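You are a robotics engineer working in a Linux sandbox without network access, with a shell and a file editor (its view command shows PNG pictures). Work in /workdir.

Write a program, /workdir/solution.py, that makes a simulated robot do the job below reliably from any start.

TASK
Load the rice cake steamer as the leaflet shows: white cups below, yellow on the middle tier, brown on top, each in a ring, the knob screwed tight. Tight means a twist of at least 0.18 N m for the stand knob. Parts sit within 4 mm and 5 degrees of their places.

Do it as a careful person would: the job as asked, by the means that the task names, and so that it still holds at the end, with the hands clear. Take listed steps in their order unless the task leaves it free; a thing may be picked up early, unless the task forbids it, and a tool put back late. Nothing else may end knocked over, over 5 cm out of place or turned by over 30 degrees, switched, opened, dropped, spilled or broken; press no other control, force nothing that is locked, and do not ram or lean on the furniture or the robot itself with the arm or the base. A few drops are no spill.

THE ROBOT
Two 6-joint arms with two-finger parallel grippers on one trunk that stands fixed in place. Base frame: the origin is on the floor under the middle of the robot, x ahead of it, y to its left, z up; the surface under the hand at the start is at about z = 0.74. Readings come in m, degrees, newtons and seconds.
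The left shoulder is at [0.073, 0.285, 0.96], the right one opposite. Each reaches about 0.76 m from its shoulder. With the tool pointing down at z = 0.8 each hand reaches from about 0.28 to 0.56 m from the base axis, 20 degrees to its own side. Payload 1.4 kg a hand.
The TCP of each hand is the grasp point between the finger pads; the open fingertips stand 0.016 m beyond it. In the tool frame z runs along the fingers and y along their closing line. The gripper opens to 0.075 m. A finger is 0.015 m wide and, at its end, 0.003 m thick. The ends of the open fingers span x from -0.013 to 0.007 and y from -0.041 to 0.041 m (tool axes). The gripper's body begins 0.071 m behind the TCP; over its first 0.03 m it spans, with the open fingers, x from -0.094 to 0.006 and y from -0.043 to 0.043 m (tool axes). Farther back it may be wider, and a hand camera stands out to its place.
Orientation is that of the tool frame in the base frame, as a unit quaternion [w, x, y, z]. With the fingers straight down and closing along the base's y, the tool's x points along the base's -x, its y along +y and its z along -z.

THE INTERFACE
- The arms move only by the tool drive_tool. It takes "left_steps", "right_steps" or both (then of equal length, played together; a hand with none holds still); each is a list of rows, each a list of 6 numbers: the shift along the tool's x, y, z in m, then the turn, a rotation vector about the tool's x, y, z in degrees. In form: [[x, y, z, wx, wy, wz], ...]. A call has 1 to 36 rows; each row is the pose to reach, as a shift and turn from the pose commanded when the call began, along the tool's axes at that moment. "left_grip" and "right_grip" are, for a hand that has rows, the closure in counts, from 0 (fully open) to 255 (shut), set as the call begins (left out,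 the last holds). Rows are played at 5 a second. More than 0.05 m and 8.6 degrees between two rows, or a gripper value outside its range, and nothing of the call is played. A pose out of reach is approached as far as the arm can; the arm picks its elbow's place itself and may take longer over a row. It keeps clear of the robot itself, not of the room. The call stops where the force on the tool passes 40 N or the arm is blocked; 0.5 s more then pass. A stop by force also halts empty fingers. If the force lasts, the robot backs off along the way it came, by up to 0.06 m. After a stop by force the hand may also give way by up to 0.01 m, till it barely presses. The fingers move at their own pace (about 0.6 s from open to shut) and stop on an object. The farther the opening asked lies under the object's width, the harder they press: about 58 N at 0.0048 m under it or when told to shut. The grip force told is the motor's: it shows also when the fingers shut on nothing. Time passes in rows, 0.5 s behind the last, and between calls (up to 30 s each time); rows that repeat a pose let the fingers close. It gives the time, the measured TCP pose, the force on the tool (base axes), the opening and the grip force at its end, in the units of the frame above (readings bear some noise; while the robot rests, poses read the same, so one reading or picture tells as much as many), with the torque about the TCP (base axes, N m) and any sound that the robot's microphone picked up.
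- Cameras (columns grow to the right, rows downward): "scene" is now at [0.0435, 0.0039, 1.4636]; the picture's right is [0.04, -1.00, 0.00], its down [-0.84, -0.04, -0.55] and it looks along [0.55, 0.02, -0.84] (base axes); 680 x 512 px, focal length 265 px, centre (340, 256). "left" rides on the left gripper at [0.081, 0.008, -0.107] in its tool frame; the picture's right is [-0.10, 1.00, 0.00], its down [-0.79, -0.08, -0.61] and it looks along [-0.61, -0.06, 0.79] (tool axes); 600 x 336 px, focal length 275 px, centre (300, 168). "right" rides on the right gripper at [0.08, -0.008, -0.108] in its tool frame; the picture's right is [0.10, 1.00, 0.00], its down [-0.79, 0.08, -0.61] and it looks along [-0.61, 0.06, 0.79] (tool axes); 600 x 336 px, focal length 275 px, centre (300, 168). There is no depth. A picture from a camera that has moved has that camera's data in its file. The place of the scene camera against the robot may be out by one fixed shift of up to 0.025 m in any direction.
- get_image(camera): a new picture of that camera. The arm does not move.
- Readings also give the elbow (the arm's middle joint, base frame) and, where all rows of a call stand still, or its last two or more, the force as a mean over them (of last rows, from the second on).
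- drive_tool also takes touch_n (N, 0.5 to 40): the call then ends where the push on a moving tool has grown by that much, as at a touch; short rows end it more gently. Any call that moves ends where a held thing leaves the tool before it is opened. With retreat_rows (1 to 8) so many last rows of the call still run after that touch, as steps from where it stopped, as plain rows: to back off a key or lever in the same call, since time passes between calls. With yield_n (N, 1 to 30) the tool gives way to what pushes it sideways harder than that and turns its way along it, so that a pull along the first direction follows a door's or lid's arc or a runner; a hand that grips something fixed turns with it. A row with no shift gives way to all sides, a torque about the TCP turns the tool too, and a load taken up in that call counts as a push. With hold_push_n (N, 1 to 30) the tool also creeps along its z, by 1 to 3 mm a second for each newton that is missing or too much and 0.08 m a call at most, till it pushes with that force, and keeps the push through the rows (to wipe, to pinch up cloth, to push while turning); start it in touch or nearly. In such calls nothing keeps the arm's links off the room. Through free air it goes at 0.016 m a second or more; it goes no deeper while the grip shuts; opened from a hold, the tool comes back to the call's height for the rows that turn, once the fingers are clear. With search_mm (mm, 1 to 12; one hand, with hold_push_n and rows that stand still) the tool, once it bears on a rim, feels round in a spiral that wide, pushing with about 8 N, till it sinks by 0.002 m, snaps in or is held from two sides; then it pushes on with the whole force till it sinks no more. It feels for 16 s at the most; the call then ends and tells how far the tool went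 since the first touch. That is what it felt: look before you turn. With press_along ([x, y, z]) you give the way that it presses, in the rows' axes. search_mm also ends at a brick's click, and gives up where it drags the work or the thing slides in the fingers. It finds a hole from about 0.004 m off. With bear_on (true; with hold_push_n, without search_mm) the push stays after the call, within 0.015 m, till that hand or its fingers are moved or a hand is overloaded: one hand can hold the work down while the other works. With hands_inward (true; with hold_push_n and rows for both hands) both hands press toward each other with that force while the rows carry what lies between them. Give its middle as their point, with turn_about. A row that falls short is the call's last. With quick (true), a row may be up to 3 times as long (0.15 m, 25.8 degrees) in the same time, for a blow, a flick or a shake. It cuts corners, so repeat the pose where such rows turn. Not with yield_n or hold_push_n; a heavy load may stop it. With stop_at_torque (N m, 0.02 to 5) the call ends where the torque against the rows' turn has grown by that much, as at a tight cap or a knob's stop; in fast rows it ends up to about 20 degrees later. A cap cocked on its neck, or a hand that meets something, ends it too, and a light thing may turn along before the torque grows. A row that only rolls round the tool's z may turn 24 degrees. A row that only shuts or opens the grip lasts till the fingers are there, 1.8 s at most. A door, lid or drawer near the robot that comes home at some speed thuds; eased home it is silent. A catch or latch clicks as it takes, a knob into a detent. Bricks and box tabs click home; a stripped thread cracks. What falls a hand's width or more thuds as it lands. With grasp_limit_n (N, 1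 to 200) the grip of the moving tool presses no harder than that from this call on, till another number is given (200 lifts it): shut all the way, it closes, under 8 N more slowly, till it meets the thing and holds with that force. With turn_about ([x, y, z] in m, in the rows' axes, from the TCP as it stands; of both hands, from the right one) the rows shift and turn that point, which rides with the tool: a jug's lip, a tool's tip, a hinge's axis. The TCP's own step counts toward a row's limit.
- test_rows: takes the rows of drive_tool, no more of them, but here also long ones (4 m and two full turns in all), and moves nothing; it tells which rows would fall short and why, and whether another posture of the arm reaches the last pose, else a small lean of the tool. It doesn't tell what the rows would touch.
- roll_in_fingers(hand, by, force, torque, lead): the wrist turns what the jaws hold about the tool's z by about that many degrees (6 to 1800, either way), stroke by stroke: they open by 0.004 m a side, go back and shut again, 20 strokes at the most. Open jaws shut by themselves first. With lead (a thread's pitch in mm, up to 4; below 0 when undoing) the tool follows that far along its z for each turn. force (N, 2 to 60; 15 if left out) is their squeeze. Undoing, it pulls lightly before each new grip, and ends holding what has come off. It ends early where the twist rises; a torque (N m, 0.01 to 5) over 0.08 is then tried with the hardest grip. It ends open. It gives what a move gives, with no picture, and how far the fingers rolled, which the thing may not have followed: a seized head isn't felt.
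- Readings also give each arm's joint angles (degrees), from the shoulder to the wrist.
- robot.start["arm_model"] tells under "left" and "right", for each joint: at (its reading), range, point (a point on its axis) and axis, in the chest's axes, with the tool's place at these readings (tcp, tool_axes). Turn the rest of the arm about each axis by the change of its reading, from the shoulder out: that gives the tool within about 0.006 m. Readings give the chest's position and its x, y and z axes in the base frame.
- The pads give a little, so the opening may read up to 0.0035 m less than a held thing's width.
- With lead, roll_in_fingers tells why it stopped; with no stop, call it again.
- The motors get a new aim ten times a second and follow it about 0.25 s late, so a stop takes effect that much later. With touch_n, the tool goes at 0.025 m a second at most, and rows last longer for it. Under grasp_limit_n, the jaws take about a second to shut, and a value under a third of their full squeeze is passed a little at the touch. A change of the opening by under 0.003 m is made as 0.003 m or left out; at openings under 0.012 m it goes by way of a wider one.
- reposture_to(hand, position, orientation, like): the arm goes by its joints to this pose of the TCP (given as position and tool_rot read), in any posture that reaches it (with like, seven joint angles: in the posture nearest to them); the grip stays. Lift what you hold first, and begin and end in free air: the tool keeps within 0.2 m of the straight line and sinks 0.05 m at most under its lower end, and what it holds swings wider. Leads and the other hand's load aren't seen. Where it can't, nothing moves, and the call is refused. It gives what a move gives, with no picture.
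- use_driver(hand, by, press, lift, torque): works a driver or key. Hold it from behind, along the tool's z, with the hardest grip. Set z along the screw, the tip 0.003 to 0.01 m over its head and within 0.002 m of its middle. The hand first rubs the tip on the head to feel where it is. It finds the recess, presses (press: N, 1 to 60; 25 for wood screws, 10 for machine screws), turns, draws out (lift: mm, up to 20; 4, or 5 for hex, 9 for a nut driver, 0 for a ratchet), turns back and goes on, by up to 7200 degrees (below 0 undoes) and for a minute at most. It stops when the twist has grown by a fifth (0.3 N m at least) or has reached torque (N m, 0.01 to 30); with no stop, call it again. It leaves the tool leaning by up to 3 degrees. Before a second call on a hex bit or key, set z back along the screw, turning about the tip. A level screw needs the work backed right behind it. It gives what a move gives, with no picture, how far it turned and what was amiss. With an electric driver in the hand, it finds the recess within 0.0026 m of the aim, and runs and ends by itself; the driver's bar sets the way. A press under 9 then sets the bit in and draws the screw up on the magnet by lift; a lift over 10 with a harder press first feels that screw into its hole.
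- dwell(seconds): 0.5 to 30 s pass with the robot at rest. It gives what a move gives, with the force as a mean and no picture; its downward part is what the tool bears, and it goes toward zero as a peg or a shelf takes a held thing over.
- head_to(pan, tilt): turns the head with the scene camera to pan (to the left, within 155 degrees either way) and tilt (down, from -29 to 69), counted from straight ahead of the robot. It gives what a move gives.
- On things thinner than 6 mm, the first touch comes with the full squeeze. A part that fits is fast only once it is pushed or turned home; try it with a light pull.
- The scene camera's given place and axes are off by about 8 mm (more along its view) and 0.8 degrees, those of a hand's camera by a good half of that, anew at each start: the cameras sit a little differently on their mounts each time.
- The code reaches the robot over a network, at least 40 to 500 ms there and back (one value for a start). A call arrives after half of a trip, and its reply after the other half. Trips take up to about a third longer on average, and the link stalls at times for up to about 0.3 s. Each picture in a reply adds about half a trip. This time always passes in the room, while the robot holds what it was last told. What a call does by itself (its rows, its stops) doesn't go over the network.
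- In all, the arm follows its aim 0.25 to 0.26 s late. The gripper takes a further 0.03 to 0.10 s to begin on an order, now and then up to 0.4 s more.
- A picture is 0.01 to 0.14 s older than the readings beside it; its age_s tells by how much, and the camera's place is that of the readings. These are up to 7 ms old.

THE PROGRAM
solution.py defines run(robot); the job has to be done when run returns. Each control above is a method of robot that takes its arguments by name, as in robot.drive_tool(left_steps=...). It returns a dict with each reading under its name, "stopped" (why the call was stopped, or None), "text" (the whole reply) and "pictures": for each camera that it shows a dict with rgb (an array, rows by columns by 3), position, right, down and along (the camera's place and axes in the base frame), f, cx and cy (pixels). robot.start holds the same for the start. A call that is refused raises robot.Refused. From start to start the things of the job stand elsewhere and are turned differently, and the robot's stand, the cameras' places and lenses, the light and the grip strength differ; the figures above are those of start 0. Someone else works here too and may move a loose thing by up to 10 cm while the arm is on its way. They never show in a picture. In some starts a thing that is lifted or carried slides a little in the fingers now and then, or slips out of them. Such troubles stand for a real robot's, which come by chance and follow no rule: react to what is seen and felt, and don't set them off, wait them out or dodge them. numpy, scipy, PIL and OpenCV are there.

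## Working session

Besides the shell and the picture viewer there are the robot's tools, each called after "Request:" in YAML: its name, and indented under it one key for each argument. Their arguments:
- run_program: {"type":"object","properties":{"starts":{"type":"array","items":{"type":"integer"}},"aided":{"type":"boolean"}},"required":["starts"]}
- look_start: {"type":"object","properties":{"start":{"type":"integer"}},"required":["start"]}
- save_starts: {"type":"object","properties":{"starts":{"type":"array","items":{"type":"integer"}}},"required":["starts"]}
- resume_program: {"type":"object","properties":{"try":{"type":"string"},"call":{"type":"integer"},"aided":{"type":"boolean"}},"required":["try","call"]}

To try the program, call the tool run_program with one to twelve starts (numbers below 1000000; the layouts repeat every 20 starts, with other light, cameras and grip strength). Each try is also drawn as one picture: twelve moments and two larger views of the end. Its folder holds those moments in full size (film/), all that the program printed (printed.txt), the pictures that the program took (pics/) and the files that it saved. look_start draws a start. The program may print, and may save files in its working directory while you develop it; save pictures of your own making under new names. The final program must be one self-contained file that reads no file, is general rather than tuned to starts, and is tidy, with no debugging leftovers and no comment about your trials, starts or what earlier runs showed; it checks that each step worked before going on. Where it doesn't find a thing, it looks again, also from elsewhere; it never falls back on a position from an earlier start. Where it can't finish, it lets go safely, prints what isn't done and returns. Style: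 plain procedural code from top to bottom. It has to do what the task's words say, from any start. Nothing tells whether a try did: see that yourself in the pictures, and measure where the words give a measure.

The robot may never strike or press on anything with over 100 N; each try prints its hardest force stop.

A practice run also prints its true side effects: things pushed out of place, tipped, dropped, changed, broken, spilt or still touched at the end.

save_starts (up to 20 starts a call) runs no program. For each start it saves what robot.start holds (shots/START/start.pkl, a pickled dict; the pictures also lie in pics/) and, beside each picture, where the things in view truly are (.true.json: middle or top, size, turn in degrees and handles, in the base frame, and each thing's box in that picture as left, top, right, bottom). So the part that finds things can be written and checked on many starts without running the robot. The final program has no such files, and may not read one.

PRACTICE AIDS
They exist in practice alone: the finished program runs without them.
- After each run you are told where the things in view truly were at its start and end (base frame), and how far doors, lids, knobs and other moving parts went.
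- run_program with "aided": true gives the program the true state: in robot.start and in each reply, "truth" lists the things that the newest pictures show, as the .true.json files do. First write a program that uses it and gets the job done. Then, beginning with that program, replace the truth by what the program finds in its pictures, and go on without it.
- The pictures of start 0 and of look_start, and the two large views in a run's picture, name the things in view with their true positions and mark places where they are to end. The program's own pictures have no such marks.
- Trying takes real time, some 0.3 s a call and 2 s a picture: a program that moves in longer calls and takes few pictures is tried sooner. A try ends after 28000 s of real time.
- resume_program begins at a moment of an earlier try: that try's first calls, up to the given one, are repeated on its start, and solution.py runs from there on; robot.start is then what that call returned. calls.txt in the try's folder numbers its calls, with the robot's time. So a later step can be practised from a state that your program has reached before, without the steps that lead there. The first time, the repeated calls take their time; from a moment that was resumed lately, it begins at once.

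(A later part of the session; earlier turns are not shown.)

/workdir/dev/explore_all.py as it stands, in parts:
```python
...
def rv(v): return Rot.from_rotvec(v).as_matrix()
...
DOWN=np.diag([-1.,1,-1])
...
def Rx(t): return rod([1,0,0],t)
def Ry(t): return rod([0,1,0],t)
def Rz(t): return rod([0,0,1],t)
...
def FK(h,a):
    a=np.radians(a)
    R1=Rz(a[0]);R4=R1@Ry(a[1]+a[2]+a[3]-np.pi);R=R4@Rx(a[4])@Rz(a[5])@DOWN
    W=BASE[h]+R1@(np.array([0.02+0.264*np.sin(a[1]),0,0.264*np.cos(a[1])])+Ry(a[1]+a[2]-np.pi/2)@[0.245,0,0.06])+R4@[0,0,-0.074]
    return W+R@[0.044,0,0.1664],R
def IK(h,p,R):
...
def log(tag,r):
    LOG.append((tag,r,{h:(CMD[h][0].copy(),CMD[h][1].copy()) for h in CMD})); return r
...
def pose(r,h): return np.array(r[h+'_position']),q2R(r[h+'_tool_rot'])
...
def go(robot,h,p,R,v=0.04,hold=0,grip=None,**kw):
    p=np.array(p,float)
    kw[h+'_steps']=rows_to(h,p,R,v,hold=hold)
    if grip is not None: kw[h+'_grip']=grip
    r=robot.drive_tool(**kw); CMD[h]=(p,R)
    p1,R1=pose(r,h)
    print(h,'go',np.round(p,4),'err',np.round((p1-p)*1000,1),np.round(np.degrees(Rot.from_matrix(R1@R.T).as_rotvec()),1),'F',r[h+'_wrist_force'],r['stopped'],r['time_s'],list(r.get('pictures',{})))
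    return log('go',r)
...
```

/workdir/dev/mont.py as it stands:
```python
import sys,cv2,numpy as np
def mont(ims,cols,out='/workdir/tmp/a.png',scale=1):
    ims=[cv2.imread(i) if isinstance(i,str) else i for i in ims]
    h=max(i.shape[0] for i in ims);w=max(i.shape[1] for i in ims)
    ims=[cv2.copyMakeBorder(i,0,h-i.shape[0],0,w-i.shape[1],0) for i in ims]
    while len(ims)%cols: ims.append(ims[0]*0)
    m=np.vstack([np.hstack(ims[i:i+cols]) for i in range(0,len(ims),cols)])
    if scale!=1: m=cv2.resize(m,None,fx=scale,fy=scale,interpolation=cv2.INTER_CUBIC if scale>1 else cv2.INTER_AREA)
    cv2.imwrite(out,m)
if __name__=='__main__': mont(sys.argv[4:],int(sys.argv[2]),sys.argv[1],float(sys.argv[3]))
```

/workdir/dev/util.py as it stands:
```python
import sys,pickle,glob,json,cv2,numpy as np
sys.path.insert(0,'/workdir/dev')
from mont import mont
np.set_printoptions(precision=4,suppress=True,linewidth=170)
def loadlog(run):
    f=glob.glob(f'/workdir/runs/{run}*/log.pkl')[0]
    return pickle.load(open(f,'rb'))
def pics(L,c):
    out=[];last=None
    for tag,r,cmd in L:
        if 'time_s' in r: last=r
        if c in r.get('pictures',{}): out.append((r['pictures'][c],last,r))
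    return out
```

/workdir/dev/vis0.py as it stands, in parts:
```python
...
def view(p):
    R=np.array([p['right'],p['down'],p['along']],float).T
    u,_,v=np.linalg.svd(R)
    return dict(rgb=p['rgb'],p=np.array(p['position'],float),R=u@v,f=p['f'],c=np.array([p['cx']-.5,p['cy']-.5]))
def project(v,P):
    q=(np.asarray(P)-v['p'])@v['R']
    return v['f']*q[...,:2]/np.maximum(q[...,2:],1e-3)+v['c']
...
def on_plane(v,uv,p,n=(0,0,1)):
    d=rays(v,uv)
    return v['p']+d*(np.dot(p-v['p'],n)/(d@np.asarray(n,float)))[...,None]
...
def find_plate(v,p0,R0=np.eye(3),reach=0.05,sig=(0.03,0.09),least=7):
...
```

```bash
cd /workdir; cat > dev/t3.py <<'E'
from util import *
from explore_all import *
from vis0 import *
from scipy.optimize import least_squares
import os
L=loadlog('005')
s=L[0][1]
v=view(s['pictures']['left']);p,R=pose(s,'left')
CR=R.T@v['R'];Cp=R.T@(v['p']-p)
T={'stand':([0.365,0.053,0.768],-90),'t1':([0.42,0.253,0.753],-70),'t2':([0.27,0.388,0.753],-50)}
if not os.path.exists('/workdir/tmp/obs5.pkl'):
    obs=[];hist=[]
    for i,(t,r,c) in enumerate(L):
        if 'time_s' in r: hist.append(IK('left',*pose(r,'left')))
        if t in('small','big','grip'):
            v=view(r['pictures']['left']);R=v['R']@CR.T;a=IK('left',v['p']-R@Cp,R)
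            dirs=np.zeros(6)
            for j in range(6):
                for b in hist[::-1]:
                    if abs(a[j]-b[j])>0.4: dirs[j]=np.sign(a[j]-b[j]);break
            for n,(P,yaw) in T.items():
                if n=='stand' and i>152: continue
                g=find_plate(v,P)
                if g and g['n']>=10 and g['rms']<0.15: obs.append((i,n,a,dirs,v['R'].T@(g['p']-v['p']),v['R'].T@g['R']))
    pickle.dump(obs,open('/workdir/tmp/obs5.pkl','wb'))
obs=pickle.load(open('/workdir/tmp/obs5.pkl','rb'));print(len(obs))
def torques(a):
    a=np.radians(a);R1=Rz(a[0]);R4=R1@Ry(a[1]+a[2]+a[3]-np.pi);R=R4@Rx(a[4])@Rz(a[5])@DOWN
    S=R1@[0.02,0,0];E=S+R1@[0.264*np.sin(a[1]),0,0.264*np.cos(a[1])];F=E+R1@Ry(a[1]+a[2]-np.pi/2)@[0.245,0,0.06];W=F+R4@[0,0,-0.074];G=W+R@[0.01,0,0.06]
    ms=[((S+E)/2,1.4,1),((E+F)/2,1.0,2),(W,0.6,3),(G,0.7,5)]
    ax=[R1[:,2],R1[:,1],R1[:,1],R1[:,1],R4[:,0],-R[:,2]];pt=[S*0,S,E,F,W,W]
    return np.array([sum(ax[j]@np.cross(c-pt[j],[0,0,-9.8*m]) for c,m,k in ms if k>=j) for j in range(6)])
tq=np.array([torques(o[2]) for o in obs]);print(tq.mean(0),tq.std(0))
def res(x,mode):
    out=[]
    for (i,n,a,d,pc,Rc),t in zip(obs,tq):
        at=a+x[:6]+(x[12:18]*t if 'g' in mode else 0)+(x[18:24]*d if 'b' in mode else 0)+(x[24:30]*np.tanh(t/0.05) if 's' in mode else 0)
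        p,R=FK('left',at);cp=p+R@(Cp+x[6:9]/1000);cR=R@rv(np.radians(x[9:12]))@CR
        k=list(T).index(n)
        P=cp+cR@pc-T[n][0]-x[30+3*k:33+3*k]/1000;Rw=cR@Rc
        out.append(np.r_[P*1000,np.degrees(np.cross([0,0,1],Rw[:,2]))[:2]*3,3*((np.degrees(np.arctan2(Rw[1,0],Rw[0,0]))-T[n][1]+45)%90-45)])
    return np.r_[np.ravel(out),x[:30]*0.05,x[30:]*np.tile([2,2,.3],3)]
for mode in ['','g','gb','gs','gbs']:
    s=least_squares(res,np.zeros(39),args=(mode,));r=s.fun[:-39].reshape(-1,6)
    print(mode,r.std(0)/[1,1,1,3,3,3]);print(s.x[:30].reshape(5,6).round(2),s.x[30:].round(1))
E
cd dev; python3 t3.py
```

```text
84
[ 0.      5.9907  4.1445  0.0618  0.0257 -0.0034] [0.     1.1926 0.2518 0.1976 0.0609 0.0081]
 [0.6961 0.9178 0.9488 0.2801 0.2745 0.1572]
[[ -1.64  -0.74   1.4   -2.15   3.68  -0.66]
 [  9.11   0.72 -11.97  -0.15  -0.35   0.11]
 [  0.     0.     0.     0.     0.     0.  ]
 [  0.     0.    -0.     0.    -0.    -0.  ]
 [  0.     0.    -0.    -0.     0.    -0.  ]] [0.6 0.5 3.5 0.9 0.6 0.2 0.7 0.6 0.4]
g [0.6017 0.8458 0.7258 0.3053 0.2269 0.1443]
[[-1.6  -1.96  1.58 -1.71  3.72 -0.62]
 [ 9.07  0.68 -9.29 -0.13 -0.37  0.19]
 [ 0.    0.14 -0.08  0.84 -0.24  4.78]
 [ 0.   -0.   -0.   -0.   -0.    0.  ]
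 [-0.   -0.    0.    0.    0.    0.  ]] [ 0.3  0.7  3.1  0.6  0.7 -0.1  0.5  1.1  0.4]
gb [0.5602 0.8415 0.6592 0.2821 0.2075 0.1114]
[[-1.62 -1.91  1.54 -1.73  3.7  -0.64]
 [ 8.96  0.7  -8.73 -0.15 -0.35  0.17]
 [-0.    0.13 -0.07  0.79 -0.38  4.12]
 [-0.06  0.02  0.01 -0.04 -0.08 -0.09]
 [ 0.   -0.    0.   -0.    0.   -0.  ]] [ 0.6  0.6  2.5  0.9  0.6 -0.7  0.7  1.  -0.2]
gs [0.6018 0.7792 0.7263 0.3068 0.2199 0.1399]
[[-1.61 -0.97  0.77 -1.69  3.73 -0.61]
 [ 9.08  0.69 -9.4  -0.14 -0.37  0.18]
 [-0.    0.14 -0.07  0.72  1.58 -1.95]
 [-0.   -0.   -0.    0.    0.    0.  ]
 [-0.   -0.97  0.77  0.03 -0.23  0.39]] [0.3 0.6 3.3 0.6 0.7 0.1 0.6 1.2 0.7]
gbs [0.5578 0.7928 0.6428 0.2801 0.199  0.1106]
[[-1.63 -0.94  0.75 -1.7   3.72 -0.62]
 [ 9.02  0.71 -8.93 -0.16 -0.34  0.17]
 [-0.    0.13 -0.07  0.63  1.57 -1.51]
 [-0.05  0.02  0.01 -0.04 -0.09 -0.09]
 [ 0.   -0.94  0.75  0.04 -0.24  0.35]] [ 0.6  0.5  2.8  0.9  0.5 -0.4  0.8  1.1  0.2]
```

```bash
cd /workdir; cat > dev/t4.py <<'E'
from util import *
from explore_all import *
from vis0 import *
L=loadlog('005')
ims=[]
for i,(t,r,c) in enumerate(L):
    if t=='grip':
        l=L[i-1][1];v=view(r['pictures']['left']);p,R=pose(l,'left');o=l['left_opening'];print(o,l['left_finger_force'])
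        im=cv2.resize((255*(v['rgb'][:,:,::-1]/255.)**0.6).astype(np.uint8),None,fx=2,fy=2,interpolation=cv2.INTER_CUBIC)
        for X in [(0,0,0)]+[(x,s*o/2,z) for s in(-1,1) for x,z in((.007,.016),(-.008,.016),(.006,-.071))]:
            u=project(v,p+R@X);cv2.circle(im,tuple(((u+.5)*2).astype(int)),3,(0,0,255),-1)
        ims.append(im[200:,200:1040])
mont([ims[i] for i in (0,2,4,5)],2)
ims=[]
for s in range(0,8):
  for h in ('left','right'):
    l=pickle.load(open(f'/workdir/shots/{s}/start.pkl','rb'))
    v=view(l['pictures'][h]);p,R=pose(l,h);o=l[h+'_opening']
    im=(255*(v['rgb'][:,:,::-1]/255.)**0.6).astype(np.uint8).copy()
    for X in [(0,0,0)]+[(x,s*o/2,z) for s in(-1,1) for x,z in((.007,.016),(.006,-.071))]:
        u=project(v,p+R@X);cv2.circle(im,tuple(((u+.5)).astype(int)),2,(0,0,255),-1)
    ims.append(im[90:,80:520]); print(s,h,R.T@(v['p']-p),R.T@v['R'][:,2])
mont(ims,4,'/workdir/tmp/b.png')
E
cd dev; python3 t4.py
```

```text
0.075 0.0
0.057 0.0
0.04 0.0
0.0221 0.1
0.0099 0.1
0.0 40.5
0.0747 0.1
0 left [ 0.0799  0.0066 -0.1066] [-0.611  -0.0576  0.7896]
0 right [ 0.0806 -0.006  -0.1078] [-0.6096  0.0612  0.7903]
1 left [ 0.0802  0.0072 -0.1076] [-0.6085 -0.0594  0.7913]
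1 right [ 0.079  -0.0073 -0.1081] [-0.6097  0.0594  0.7904]
2 left [ 0.0793  0.0066 -0.107 ] [-0.609  -0.0593  0.791 ]
2 right [ 0.0801 -0.0063 -0.1081] [-0.6088  0.0606  0.791 ]
3 left [ 0.0797  0.0088 -0.1073] [-0.6111 -0.0582  0.7894]
3 right [ 0.0803 -0.0098 -0.108 ] [-0.6097  0.06    0.7903]
4 left [ 0.0791  0.0085 -0.1074] [-0.6094 -0.0589  0.7907]
4 right [ 0.081  -0.0092 -0.1078] [-0.6105  0.0598  0.7898]
5 left [ 0.0779  0.0078 -0.1065] [-0.6107 -0.0589  0.7897]
5 right [ 0.0816 -0.0077 -0.1082] [-0.6094  0.059   0.7907]
6 left [ 0.0805  0.0071 -0.1073] [-0.6088 -0.0606  0.791 ]
6 right [ 0.0792 -0.0065 -0.1075] [-0.6075  0.0576  0.7922]
7 left [ 0.0795  0.0086 -0.1074] [-0.6087 -0.0585  0.7912]
7 right [ 0.0804 -0.0094 -0.1081] [-0.6098  0.0597  0.7903]
```

View /workdir/tmp/a.png

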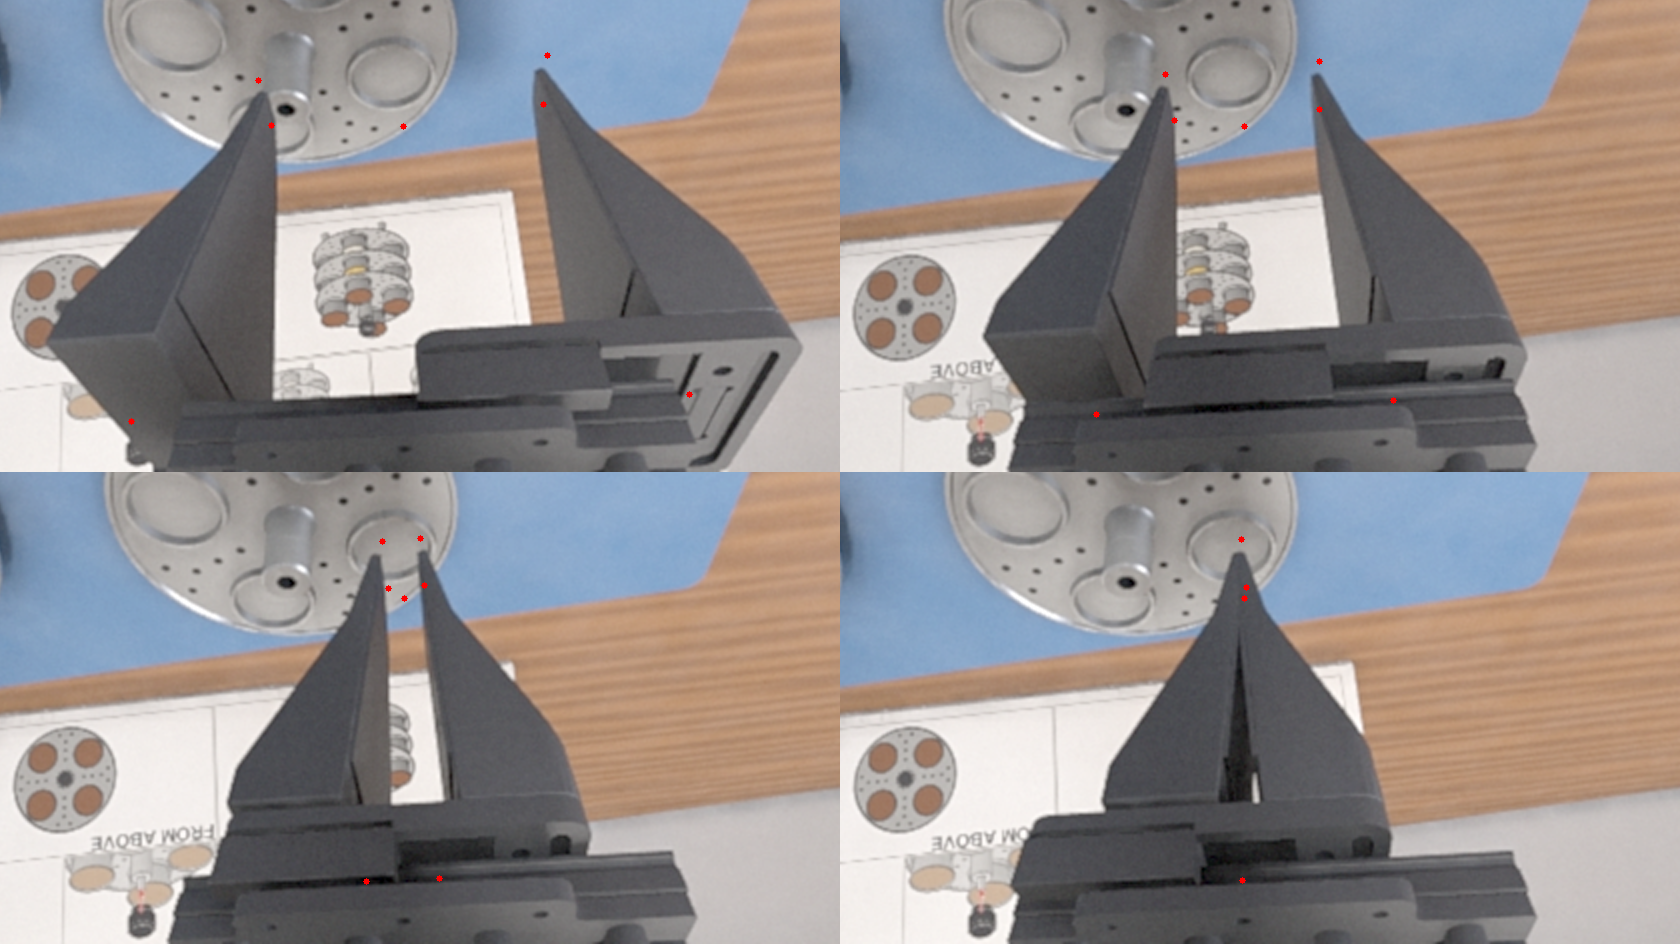

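View /workdir/tmp/b.png

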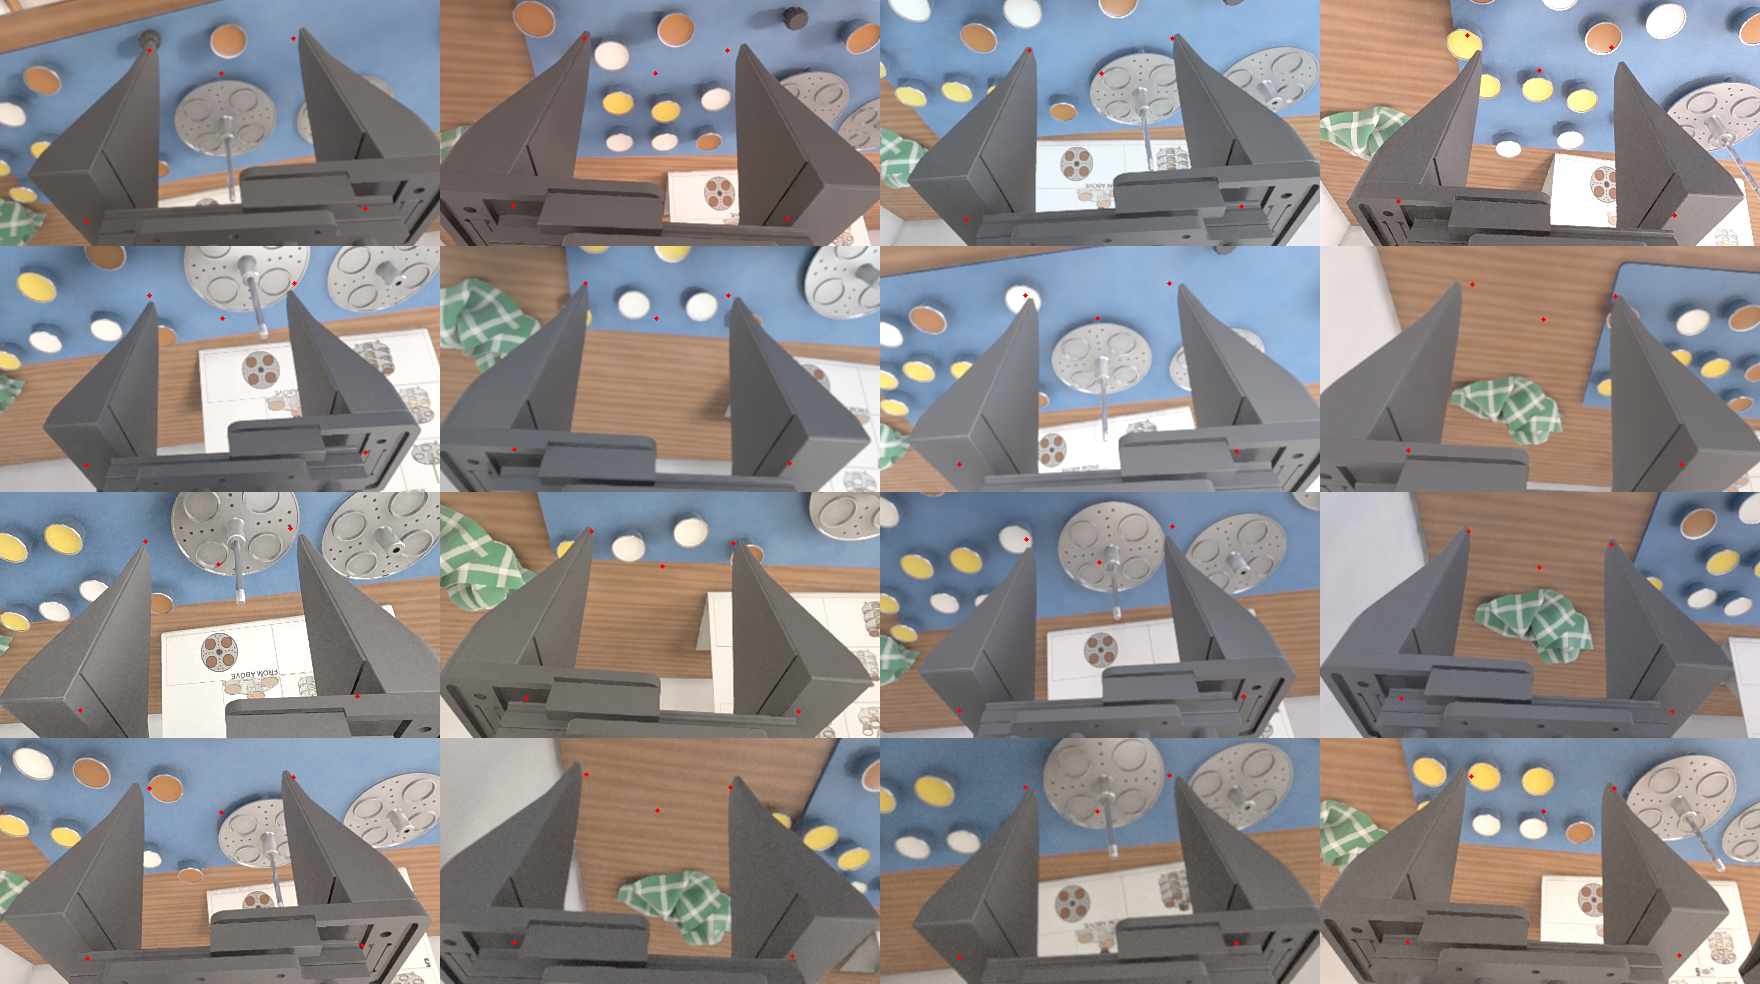

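```bash
cd /workdir; cat > dev/t5.py <<'E'
from util import *
from explore_all import *
from vis0 import *
L=loadlog('004');PL=pics(L,'left')
def truev(p):
    v=view(p);g=find_plate(v,[0.365,0.053,0.771])
    y=np.degrees(np.arctan2(g['R'][1,0],g['R'][0,0]));R=g['R']@Rz(-np.radians(90*round(y/90)))
    v['p']=R.T@(v['p']-g['p'])+[0.365,0.053,0.771];v['R']=R.T@v['R'];return v
def circ(c,r,n=40):
    t=np.linspace(0,2*np.pi,n,endpoint=False);return np.array(c)+np.c_[r*np.cos(t),r*np.sin(t),0*t]
def crop(v,c,half,pts,S=500):
    u=project(v,np.array(c));k=S/(2*half)
    M=np.array([[-k,0,S/2+k*u[0]],[0,-k,S/2+k*u[1]]])
    im=cv2.warpAffine((255*(v['rgb'][:,:,::-1]/255.)**0.7).astype(np.uint8),M,(S,S),flags=cv2.INTER_CUBIC)
    for P,col in pts:
        for q in project(v,P): cv2.circle(im,tuple(np.round((M@np.r_[q,1])*16).astype(int)),16,col,-1,cv2.LINE_AA,4)
    return im
if __name__=='__main__':
    ims=[];RED=(0,0,255);GR=(0,255,0)
    v=truev(PL[5][0]);S=np.array([0.365,0.053,0.771]);d=0.052/2**.5
    for c in (S+[-d,d,0],):
        ims.append(crop(v,c,45,[(circ(c,.0205),GR),(circ(c+[0,0,.005],.0205),RED),(circ(c+[0,0,.005],.0225),RED)]))
    ims.append(crop(v,S+[0,0,.02],45,[(circ(S,.012,20),GR),(circ(S+[0,0,.039],.012,20),RED)]))
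    ims.append(crop(v,S+[0,0,.125],25,[(circ(S+[0,0,.138],.004,12),GR),(circ(S+[0,0,.12],.004,12),RED)]))
    c=np.array([0.224,0.08,0.75])
    for k in (5,3):
        v=truev(PL[k][0]);ims.append(crop(v,c+[0,0,.014],40,[(circ(c,.018),GR),(circ(c+[0,0,.028],.024),RED)]))
    c=np.array([0.236,0.182,0.75])
    v=truev(PL[4][0]);ims.append(crop(v,c+[0,0,.014],28,[(circ(c,.012,20),GR),(circ(c+[0,0,.025],.015,20),RED)]))
    mont(ims,3)
E
cd dev; python3 t5.py
```

```text
(no output)
```

View /workdir/tmp/a.png

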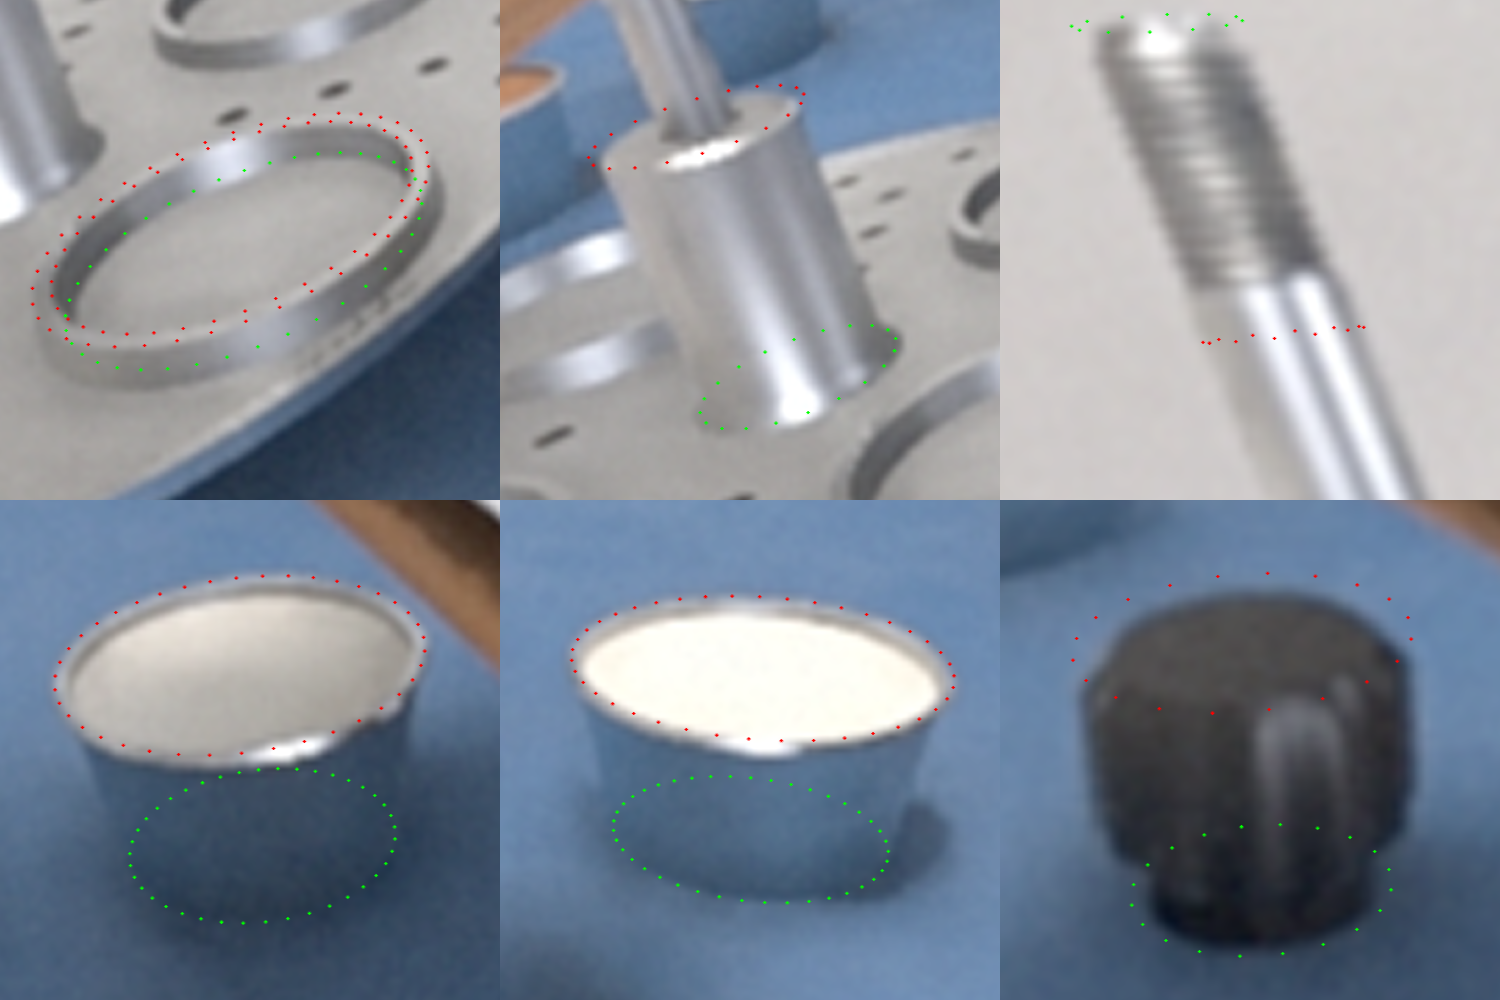

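```bash
cd /workdir; cat > dev/t6.py <<'E'
from util import *
from explore_all import *
from vis0 import *
from scipy.optimize import least_squares
L=loadlog('005');s=L[0][1]
v=view(s['pictures']['left']);p,R=pose(s,'left')
CR=R.T@v['R'];Cp=R.T@(v['p']-p)
tv=dict(v,p=Cp+[.009,.0007,-.009],R=rv(np.radians([-.15,-.35,.17]))@CR)
def tri(obs,side):
    f=lambda X:np.concatenate([project(tv,X+[0,side*o/2,0])-(np.array(u)+200)/2+.5 for o,u in obs])
    s=least_squares(f,np.zeros(3));return s.x.round(4),s.fun.std().round(2)
print('tipL',tri([(.075,(265,91)),(.04,(325,87)),(.0099,(375,554-472)),],-1))
print('tipR',tri([(.075,(541,69)),(.04,(476,74)),(.0099,(423,550-472)),],1))
print('outer base L',tri([(.075,(47,342)),(.04,(144,335)),(.0099,(228,803-472)),(0,(263,801-472))],-1))
print('inner base L',tri([(.075,(155,332)),(.04,(255,322))],-1))
print('rack R',tri([(.075,(803,347)),(.04,(687,357)),(.0099,(591,836-472)),(0,(552,838-472))],1))
ims=[r['pictures']['left']['rgb'] for t,r,c in L if t=='big']
G=[]
for im in ims:
    g=np.log(im.astype(np.float32)+10);gx=cv2.Sobel(g,-1,1,0)/8;gy=cv2.Sobel(g,-1,0,1)/8;G.append(np.sqrt((gx**2+gy**2).sum(2)))
m=np.mean(ims,0)
cv2.imwrite('/workdir/tmp/mean5.png',m[:,:,::-1])
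# outline of the mean picture, row by row
g=m.mean(2)
for name,u0,u1,side in (('L',100,260,-1),('R',350,520,1)):
    for row in range(132,250,8):
        line=g[row,u0:u1];d=np.diff(cv2.GaussianBlur(line[None],(0,0),.7)[0]);i=d.argmin();j=d.argmax()
        if d[j]<4: continue
        sub=lambda k:u0+k+.5+(d[k-1]-d[k+1])/(2*(d[k-1]-2*d[k]+d[k+1]))
        a,b=sub(i),sub(j);inner,outer=(b,a) if side<0 else (a,b)
        print(name,row,'inner',(on_plane(tv,[inner,row],np.array([0,side*.0375,0]),(0,1,0))*1000).round(1),'outer',(on_plane(tv,[outer,row],np.array([0.0065,0,0]),(1,0,0))*1000).round(1))
from t5 import truev
L4=loadlog('004');sv=truev(pics(loadlog('003'),'scene')[1][0]);print(sv['p'])
U=lambda x,y:np.array([x/2.5+80,y/2.5+100])-.5
for n,u in dict(leafBL=U(373,325),leafBR=U(759,369),matFL=U(253,361),matFR=U(1093,416)).items(): print(n,on_plane(sv,u,np.array([0,0,.74 if 'leaf' in n else .75])))
x0=on_plane(sv,U(373,325),np.array([0,0,.74]));x1=on_plane(sv,U(759,369),np.array([0,0,.74]))
for u,y in ((U(350,28),x0[1]),(U(801,66),x1[1])): print('top',on_plane(sv,u,np.array([0,y,0]),(0,1,0)))
for z in (.84,.86,.88,.9): print(z,on_plane(sv,U(90,675),np.array([0,0,z])),on_plane(sv,U(1356,785),np.array([0,0,z])))
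v=truev(pics(L4,'left')[3][0])
for u in ((600-622/1.3,336-(514-437)/1.3),(600-779/1.3,336-(585-437)/1.3)):
  print([on_plane(v,u,np.array([0,0,z])) for z in (.86,.88,.9)],v['p'])
E
cd dev; python3 t6.py
```

```text
tipL (array([ 0.0035, -0.003 ,  0.0192]), np.float64(0.26))
tipR (array([0.0063, 0.0009, 0.0144]), np.float64(0.27))
outer base L (array([ 0.0088, -0.0242, -0.0633]), np.float64(0.82))
inner base L (array([ 0.0089, -0.0051, -0.0624]), np.float64(0.67))
rack R (array([ 0.0051,  0.0235, -0.0704]), np.float64(1.15))
L 148 inner [  5.8 -37.5  12.5] outer [  6.5 -41.2  12.1]
L 156 inner [  0.5 -37.5  12.2] outer [  6.5 -42.6   4.6]
L 164 inner [ -4.  -37.5  10.5] outer [  6.5 -43.9  -2.4]
L 172 inner [ -7.2 -37.5   7.1] outer [  6.5 -45.1  -8.8]
L 180 inner [-10.3 -37.5   3.6] outer [  6.5 -47.  -14.7]
L 188 inner [-13.2 -37.5   0. ] outer [  6.5 -49.2 -20.2]
L 196 inner [-15.9 -37.5  -3.8] outer [  6.5 -51.4 -25.4]
L 204 inner [-18.4 -37.5  -7.6] outer [  6.5 -53.5 -30.2]
L 212 inner [-21.  -37.5 -11.2] outer [  6.5 -55.4 -34.8]
L 220 inner [-23.3 -37.5 -15. ] outer [  6.5 -57.2 -39.1]
L 228 inner [-25.8 -37.5 -18.5] outer [  6.5 -59.  -43.2]
L 236 inner [-28.  -37.5 -22.2] outer [  6.5 -60.7 -47. ]
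L 244 inner [-30.  -37.5 -25.9] outer [  6.5 -62.2 -50.7]
R 140 inner [-0.7 37.5 19. ] outer [ 6.5 40.4  7.2]
R 148 inner [-6.  37.5 18.5] outer [ 6.5 41.7 -0.5]
R 156 inner [-9.7 37.5 15.6] outer [ 6.5 43.  -7.7]
R 164 inner [-13.3  37.5  12.5] outer [  6.5  44.7 -14.3]
R 172 inner [-16.5  37.5   9. ] outer [  6.5  47.2 -20.6]
R 180 inner [-19.8  37.5   5.6] outer [  6.5  49.7 -26.3]
R 188 inner [-22.4  37.5   1.4] outer [  6.5  52.1 -31.7]
R 196 inner [-24.1  37.5  -3.3] outer [  6.5  54.2 -36.7]
R 204 inner [-26.7  37.5  -7.2] outer [  6.5  56.2 -41.3]
R 212 inner [-29.3  37.5 -10.8] outer [  6.5  58.  -45.7]
R 220 inner [-31.1  37.5 -15. ] outer [  6.5  59.3 -49.7]
R 228 inner [-33.4  37.5 -18.8] outer [  6.5  60.  -53.4]
R 236 inner [-35.4  37.5 -22.5] outer [  6.5  60.1 -56.9]
R 244 inner [-37.5  37.5 -26.2] outer [  6.5  60.1 -60.1]
[0.0267 0.0191 1.4566]
leafBL [0.5808 0.3747 0.74  ]
leafBR [ 0.5555 -0.0508  0.74  ]
matFL [0.5148 0.4829 0.75  ]
matFR [ 0.517  -0.3853  0.75  ]
top [0.7512 0.3747 0.9888]
top [ 0.6279 -0.0508  1.0536]
0.84 [0.1656 0.4417 0.84  ] [ 0.1662 -0.4465  0.84  ]
0.86 [0.1611 0.428  0.86  ] [ 0.1617 -0.4314  0.86  ]
0.88 [0.1566 0.4143 0.88  ] [ 0.1572 -0.4163  0.88  ]
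0.9 [0.1521 0.4006 0.9   ] [ 0.1526 -0.4012  0.9   ]
[array([ 0.1651, -0.4276,  0.86  ]), array([0.201 , 0.0555, 0.88  ]), array([0.2369, 0.5385, 0.9   ])] [0.2212 0.3274 0.8913]
[array([0.1689, 0.1809, 0.86  ]), array([0.2024, 0.2746, 0.88  ]), array([0.2358, 0.3683, 0.9   ])] [0.2212 0.3274 0.8913][ WARN:0@0.967] global loadsave.cpp:1063 imwrite_ Unsupported depth image for selected encoder is fallbacked to CV_8U.
```

```bash
cd /workdir; cat > dev/t7.py <<'E'
from util import *
from explore_all import *
from vis0 import *
from scipy.optimize import least_squares
L=loadlog('005');s=L[0][1]
v=view(s['pictures']['left']);p,R=pose(s,'left')
CR=R.T@v['R'];Cp=R.T@(v['p']-p)
g=cv2.imread('/workdir/tmp/mean5.png').mean(2)
rows=[]
for name,u0,u1,side,r0 in (('L',100,260,-1,148),('R',350,520,1,138)):
    for row in range(r0,r0+80,2):
        line=g[row,u0:u1];d=np.diff(cv2.GaussianBlur(line[None],(0,0),.7)[0]);i=d.argmin();j=d.argmax()
        sub=lambda k:u0+k+.5+(d[k-1]-d[k+1])/(2*(d[k-1]-2*d[k]+d[k+1]))
        a,b=sub(i),sub(j);inner,outer=(b,a) if side<0 else (a,b)
        rows.append((side,row,inner,outer))
apex=[]
for side,(u,w) in ((-1,(232,145)),(1,(370,134))):
    best=None
    c=g[w-6:w+6,u-1:u+2].mean(1);d=np.diff(c);k=d.argmin();apex.append((side,u,w-6+k+.5+(d[k-1]-d[k+1])/(2*(d[k-1]-2*d[k]+d[k+1]))))
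print(apex)
ZI=np.array([-20,0,10,14,16])/1000;ZO=np.array([-45,-12,4,16])/1000
def tvv(x): return dict(v,p=Cp+x[:3]/1000,R=rv(np.radians(x[3:6]))@CR)
def f(x):
    tv=tvv(x);r=[]
    zz=np.linspace(-.07,.016,200)
    from scipy.interpolate import interp1d
    for side in (-1,1):
        I=project(tv,np.c_[interp1d(ZI,x[6:11]/1000,fill_value='extrapolate')(zz),0*zz+side*.0375,zz])
        O=project(tv,np.c_[0*zz+.0065,side*interp1d(ZO,x[11:15]/1000,fill_value='extrapolate')(zz),zz])
        for s_,row,i,o in rows:
            if s_==side: r+=[np.interp(row,I[::-1,1],I[::-1,0])-i,np.interp(row,O[::-1,1],O[::-1,0])-o]
    for side,u,w in apex: r+=[3*(project(tv,np.array([.0055,side*.0388,.016]))[1]-w)]
    return np.r_[r,(x[:3]-[9,.7,-9])/[.3,.5,1.5],(x[3:6]-[-.15,-.35,.17])/.1,(x[10]+2)/2]
s=least_squares(f,np.r_[9,.7,-9,-.15,-.35,.17,-30,-16,-9,-5,-2,59,45,42,40.5]);print(s.x.round(2),s.fun.std(),s.fun[-10:])
E
cd dev; python3 t7.py
```

```text
[(-1, 232, np.float64(145.56923076923076)), (1, 370, np.float64(133.64830508474577))]
[  8.81   1.47  -8.25  -0.14  -0.39   0.08 -30.52 -17.96  -9.75  -6.22   1.41  58.69  44.7   41.73  39.53] 0.2659660129092546 [ 0.3192 -0.1113  0.2116 -0.6299  1.5461  0.4968  0.103  -0.3535 -0.8703  1.706 ]
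```

```bash
cd /workdir; cat > dev/t8.py <<'E'
from util import *
from explore_all import *
from vis0 import *
from t5 import truev
from scipy.optimize import least_squares
sv=truev(pics(loadlog('003'),'scene')[1][0])
U=lambda x,y:np.array([x/2.5+80,y/2.5+100])-.5
for n,u in dict(tFL=U(112,102),tFR=U(1301,165),tR=U(1499,525),towel=U(1105,378),towel2=U(1265,497)).items(): print(n,on_plane(sv,u,np.array([0,0,.74])))
def f(x):
    R=Rz(x[3])@Ry(x[4]);P=x[:3]+np.array([[0,x[5],0],[0,-x[5],0],[0,x[5],x[6]],[0,-x[5],x[6]]])@R.T
    return np.r_[(project(sv,P)-[U(373,325),U(759,369),U(350,28),U(801,66)]).ravel(),(x[2]-.742)*300]
s=least_squares(f,[.57,.16,.74,0,.4,.2,.3]);print(s.x,np.degrees(s.x[3:5]),s.fun)
mont([f'/workdir/shots/{s}/pics/000_scene.png' for s in (12,7)],2)
E
cd dev; python3 t8.py
```

```text
tFL [0.9376 0.8397 0.74  ]
tFR [ 0.9357 -0.7385  0.74  ]
tR [ 0.4311 -0.7432  0.74  ]
towel [ 0.5736 -0.4139  0.74  ]
towel2 [ 0.4433 -0.535   0.74  ]
[ 0.5667  0.1615  0.742  -0.0602  0.5274  0.2126  0.3009] [-3.4477 30.2174] [ 0.0065 -0.0424  0.0104  0.0427 -0.0048  0.0402 -0.0096 -0.0401 -0.    ]
```

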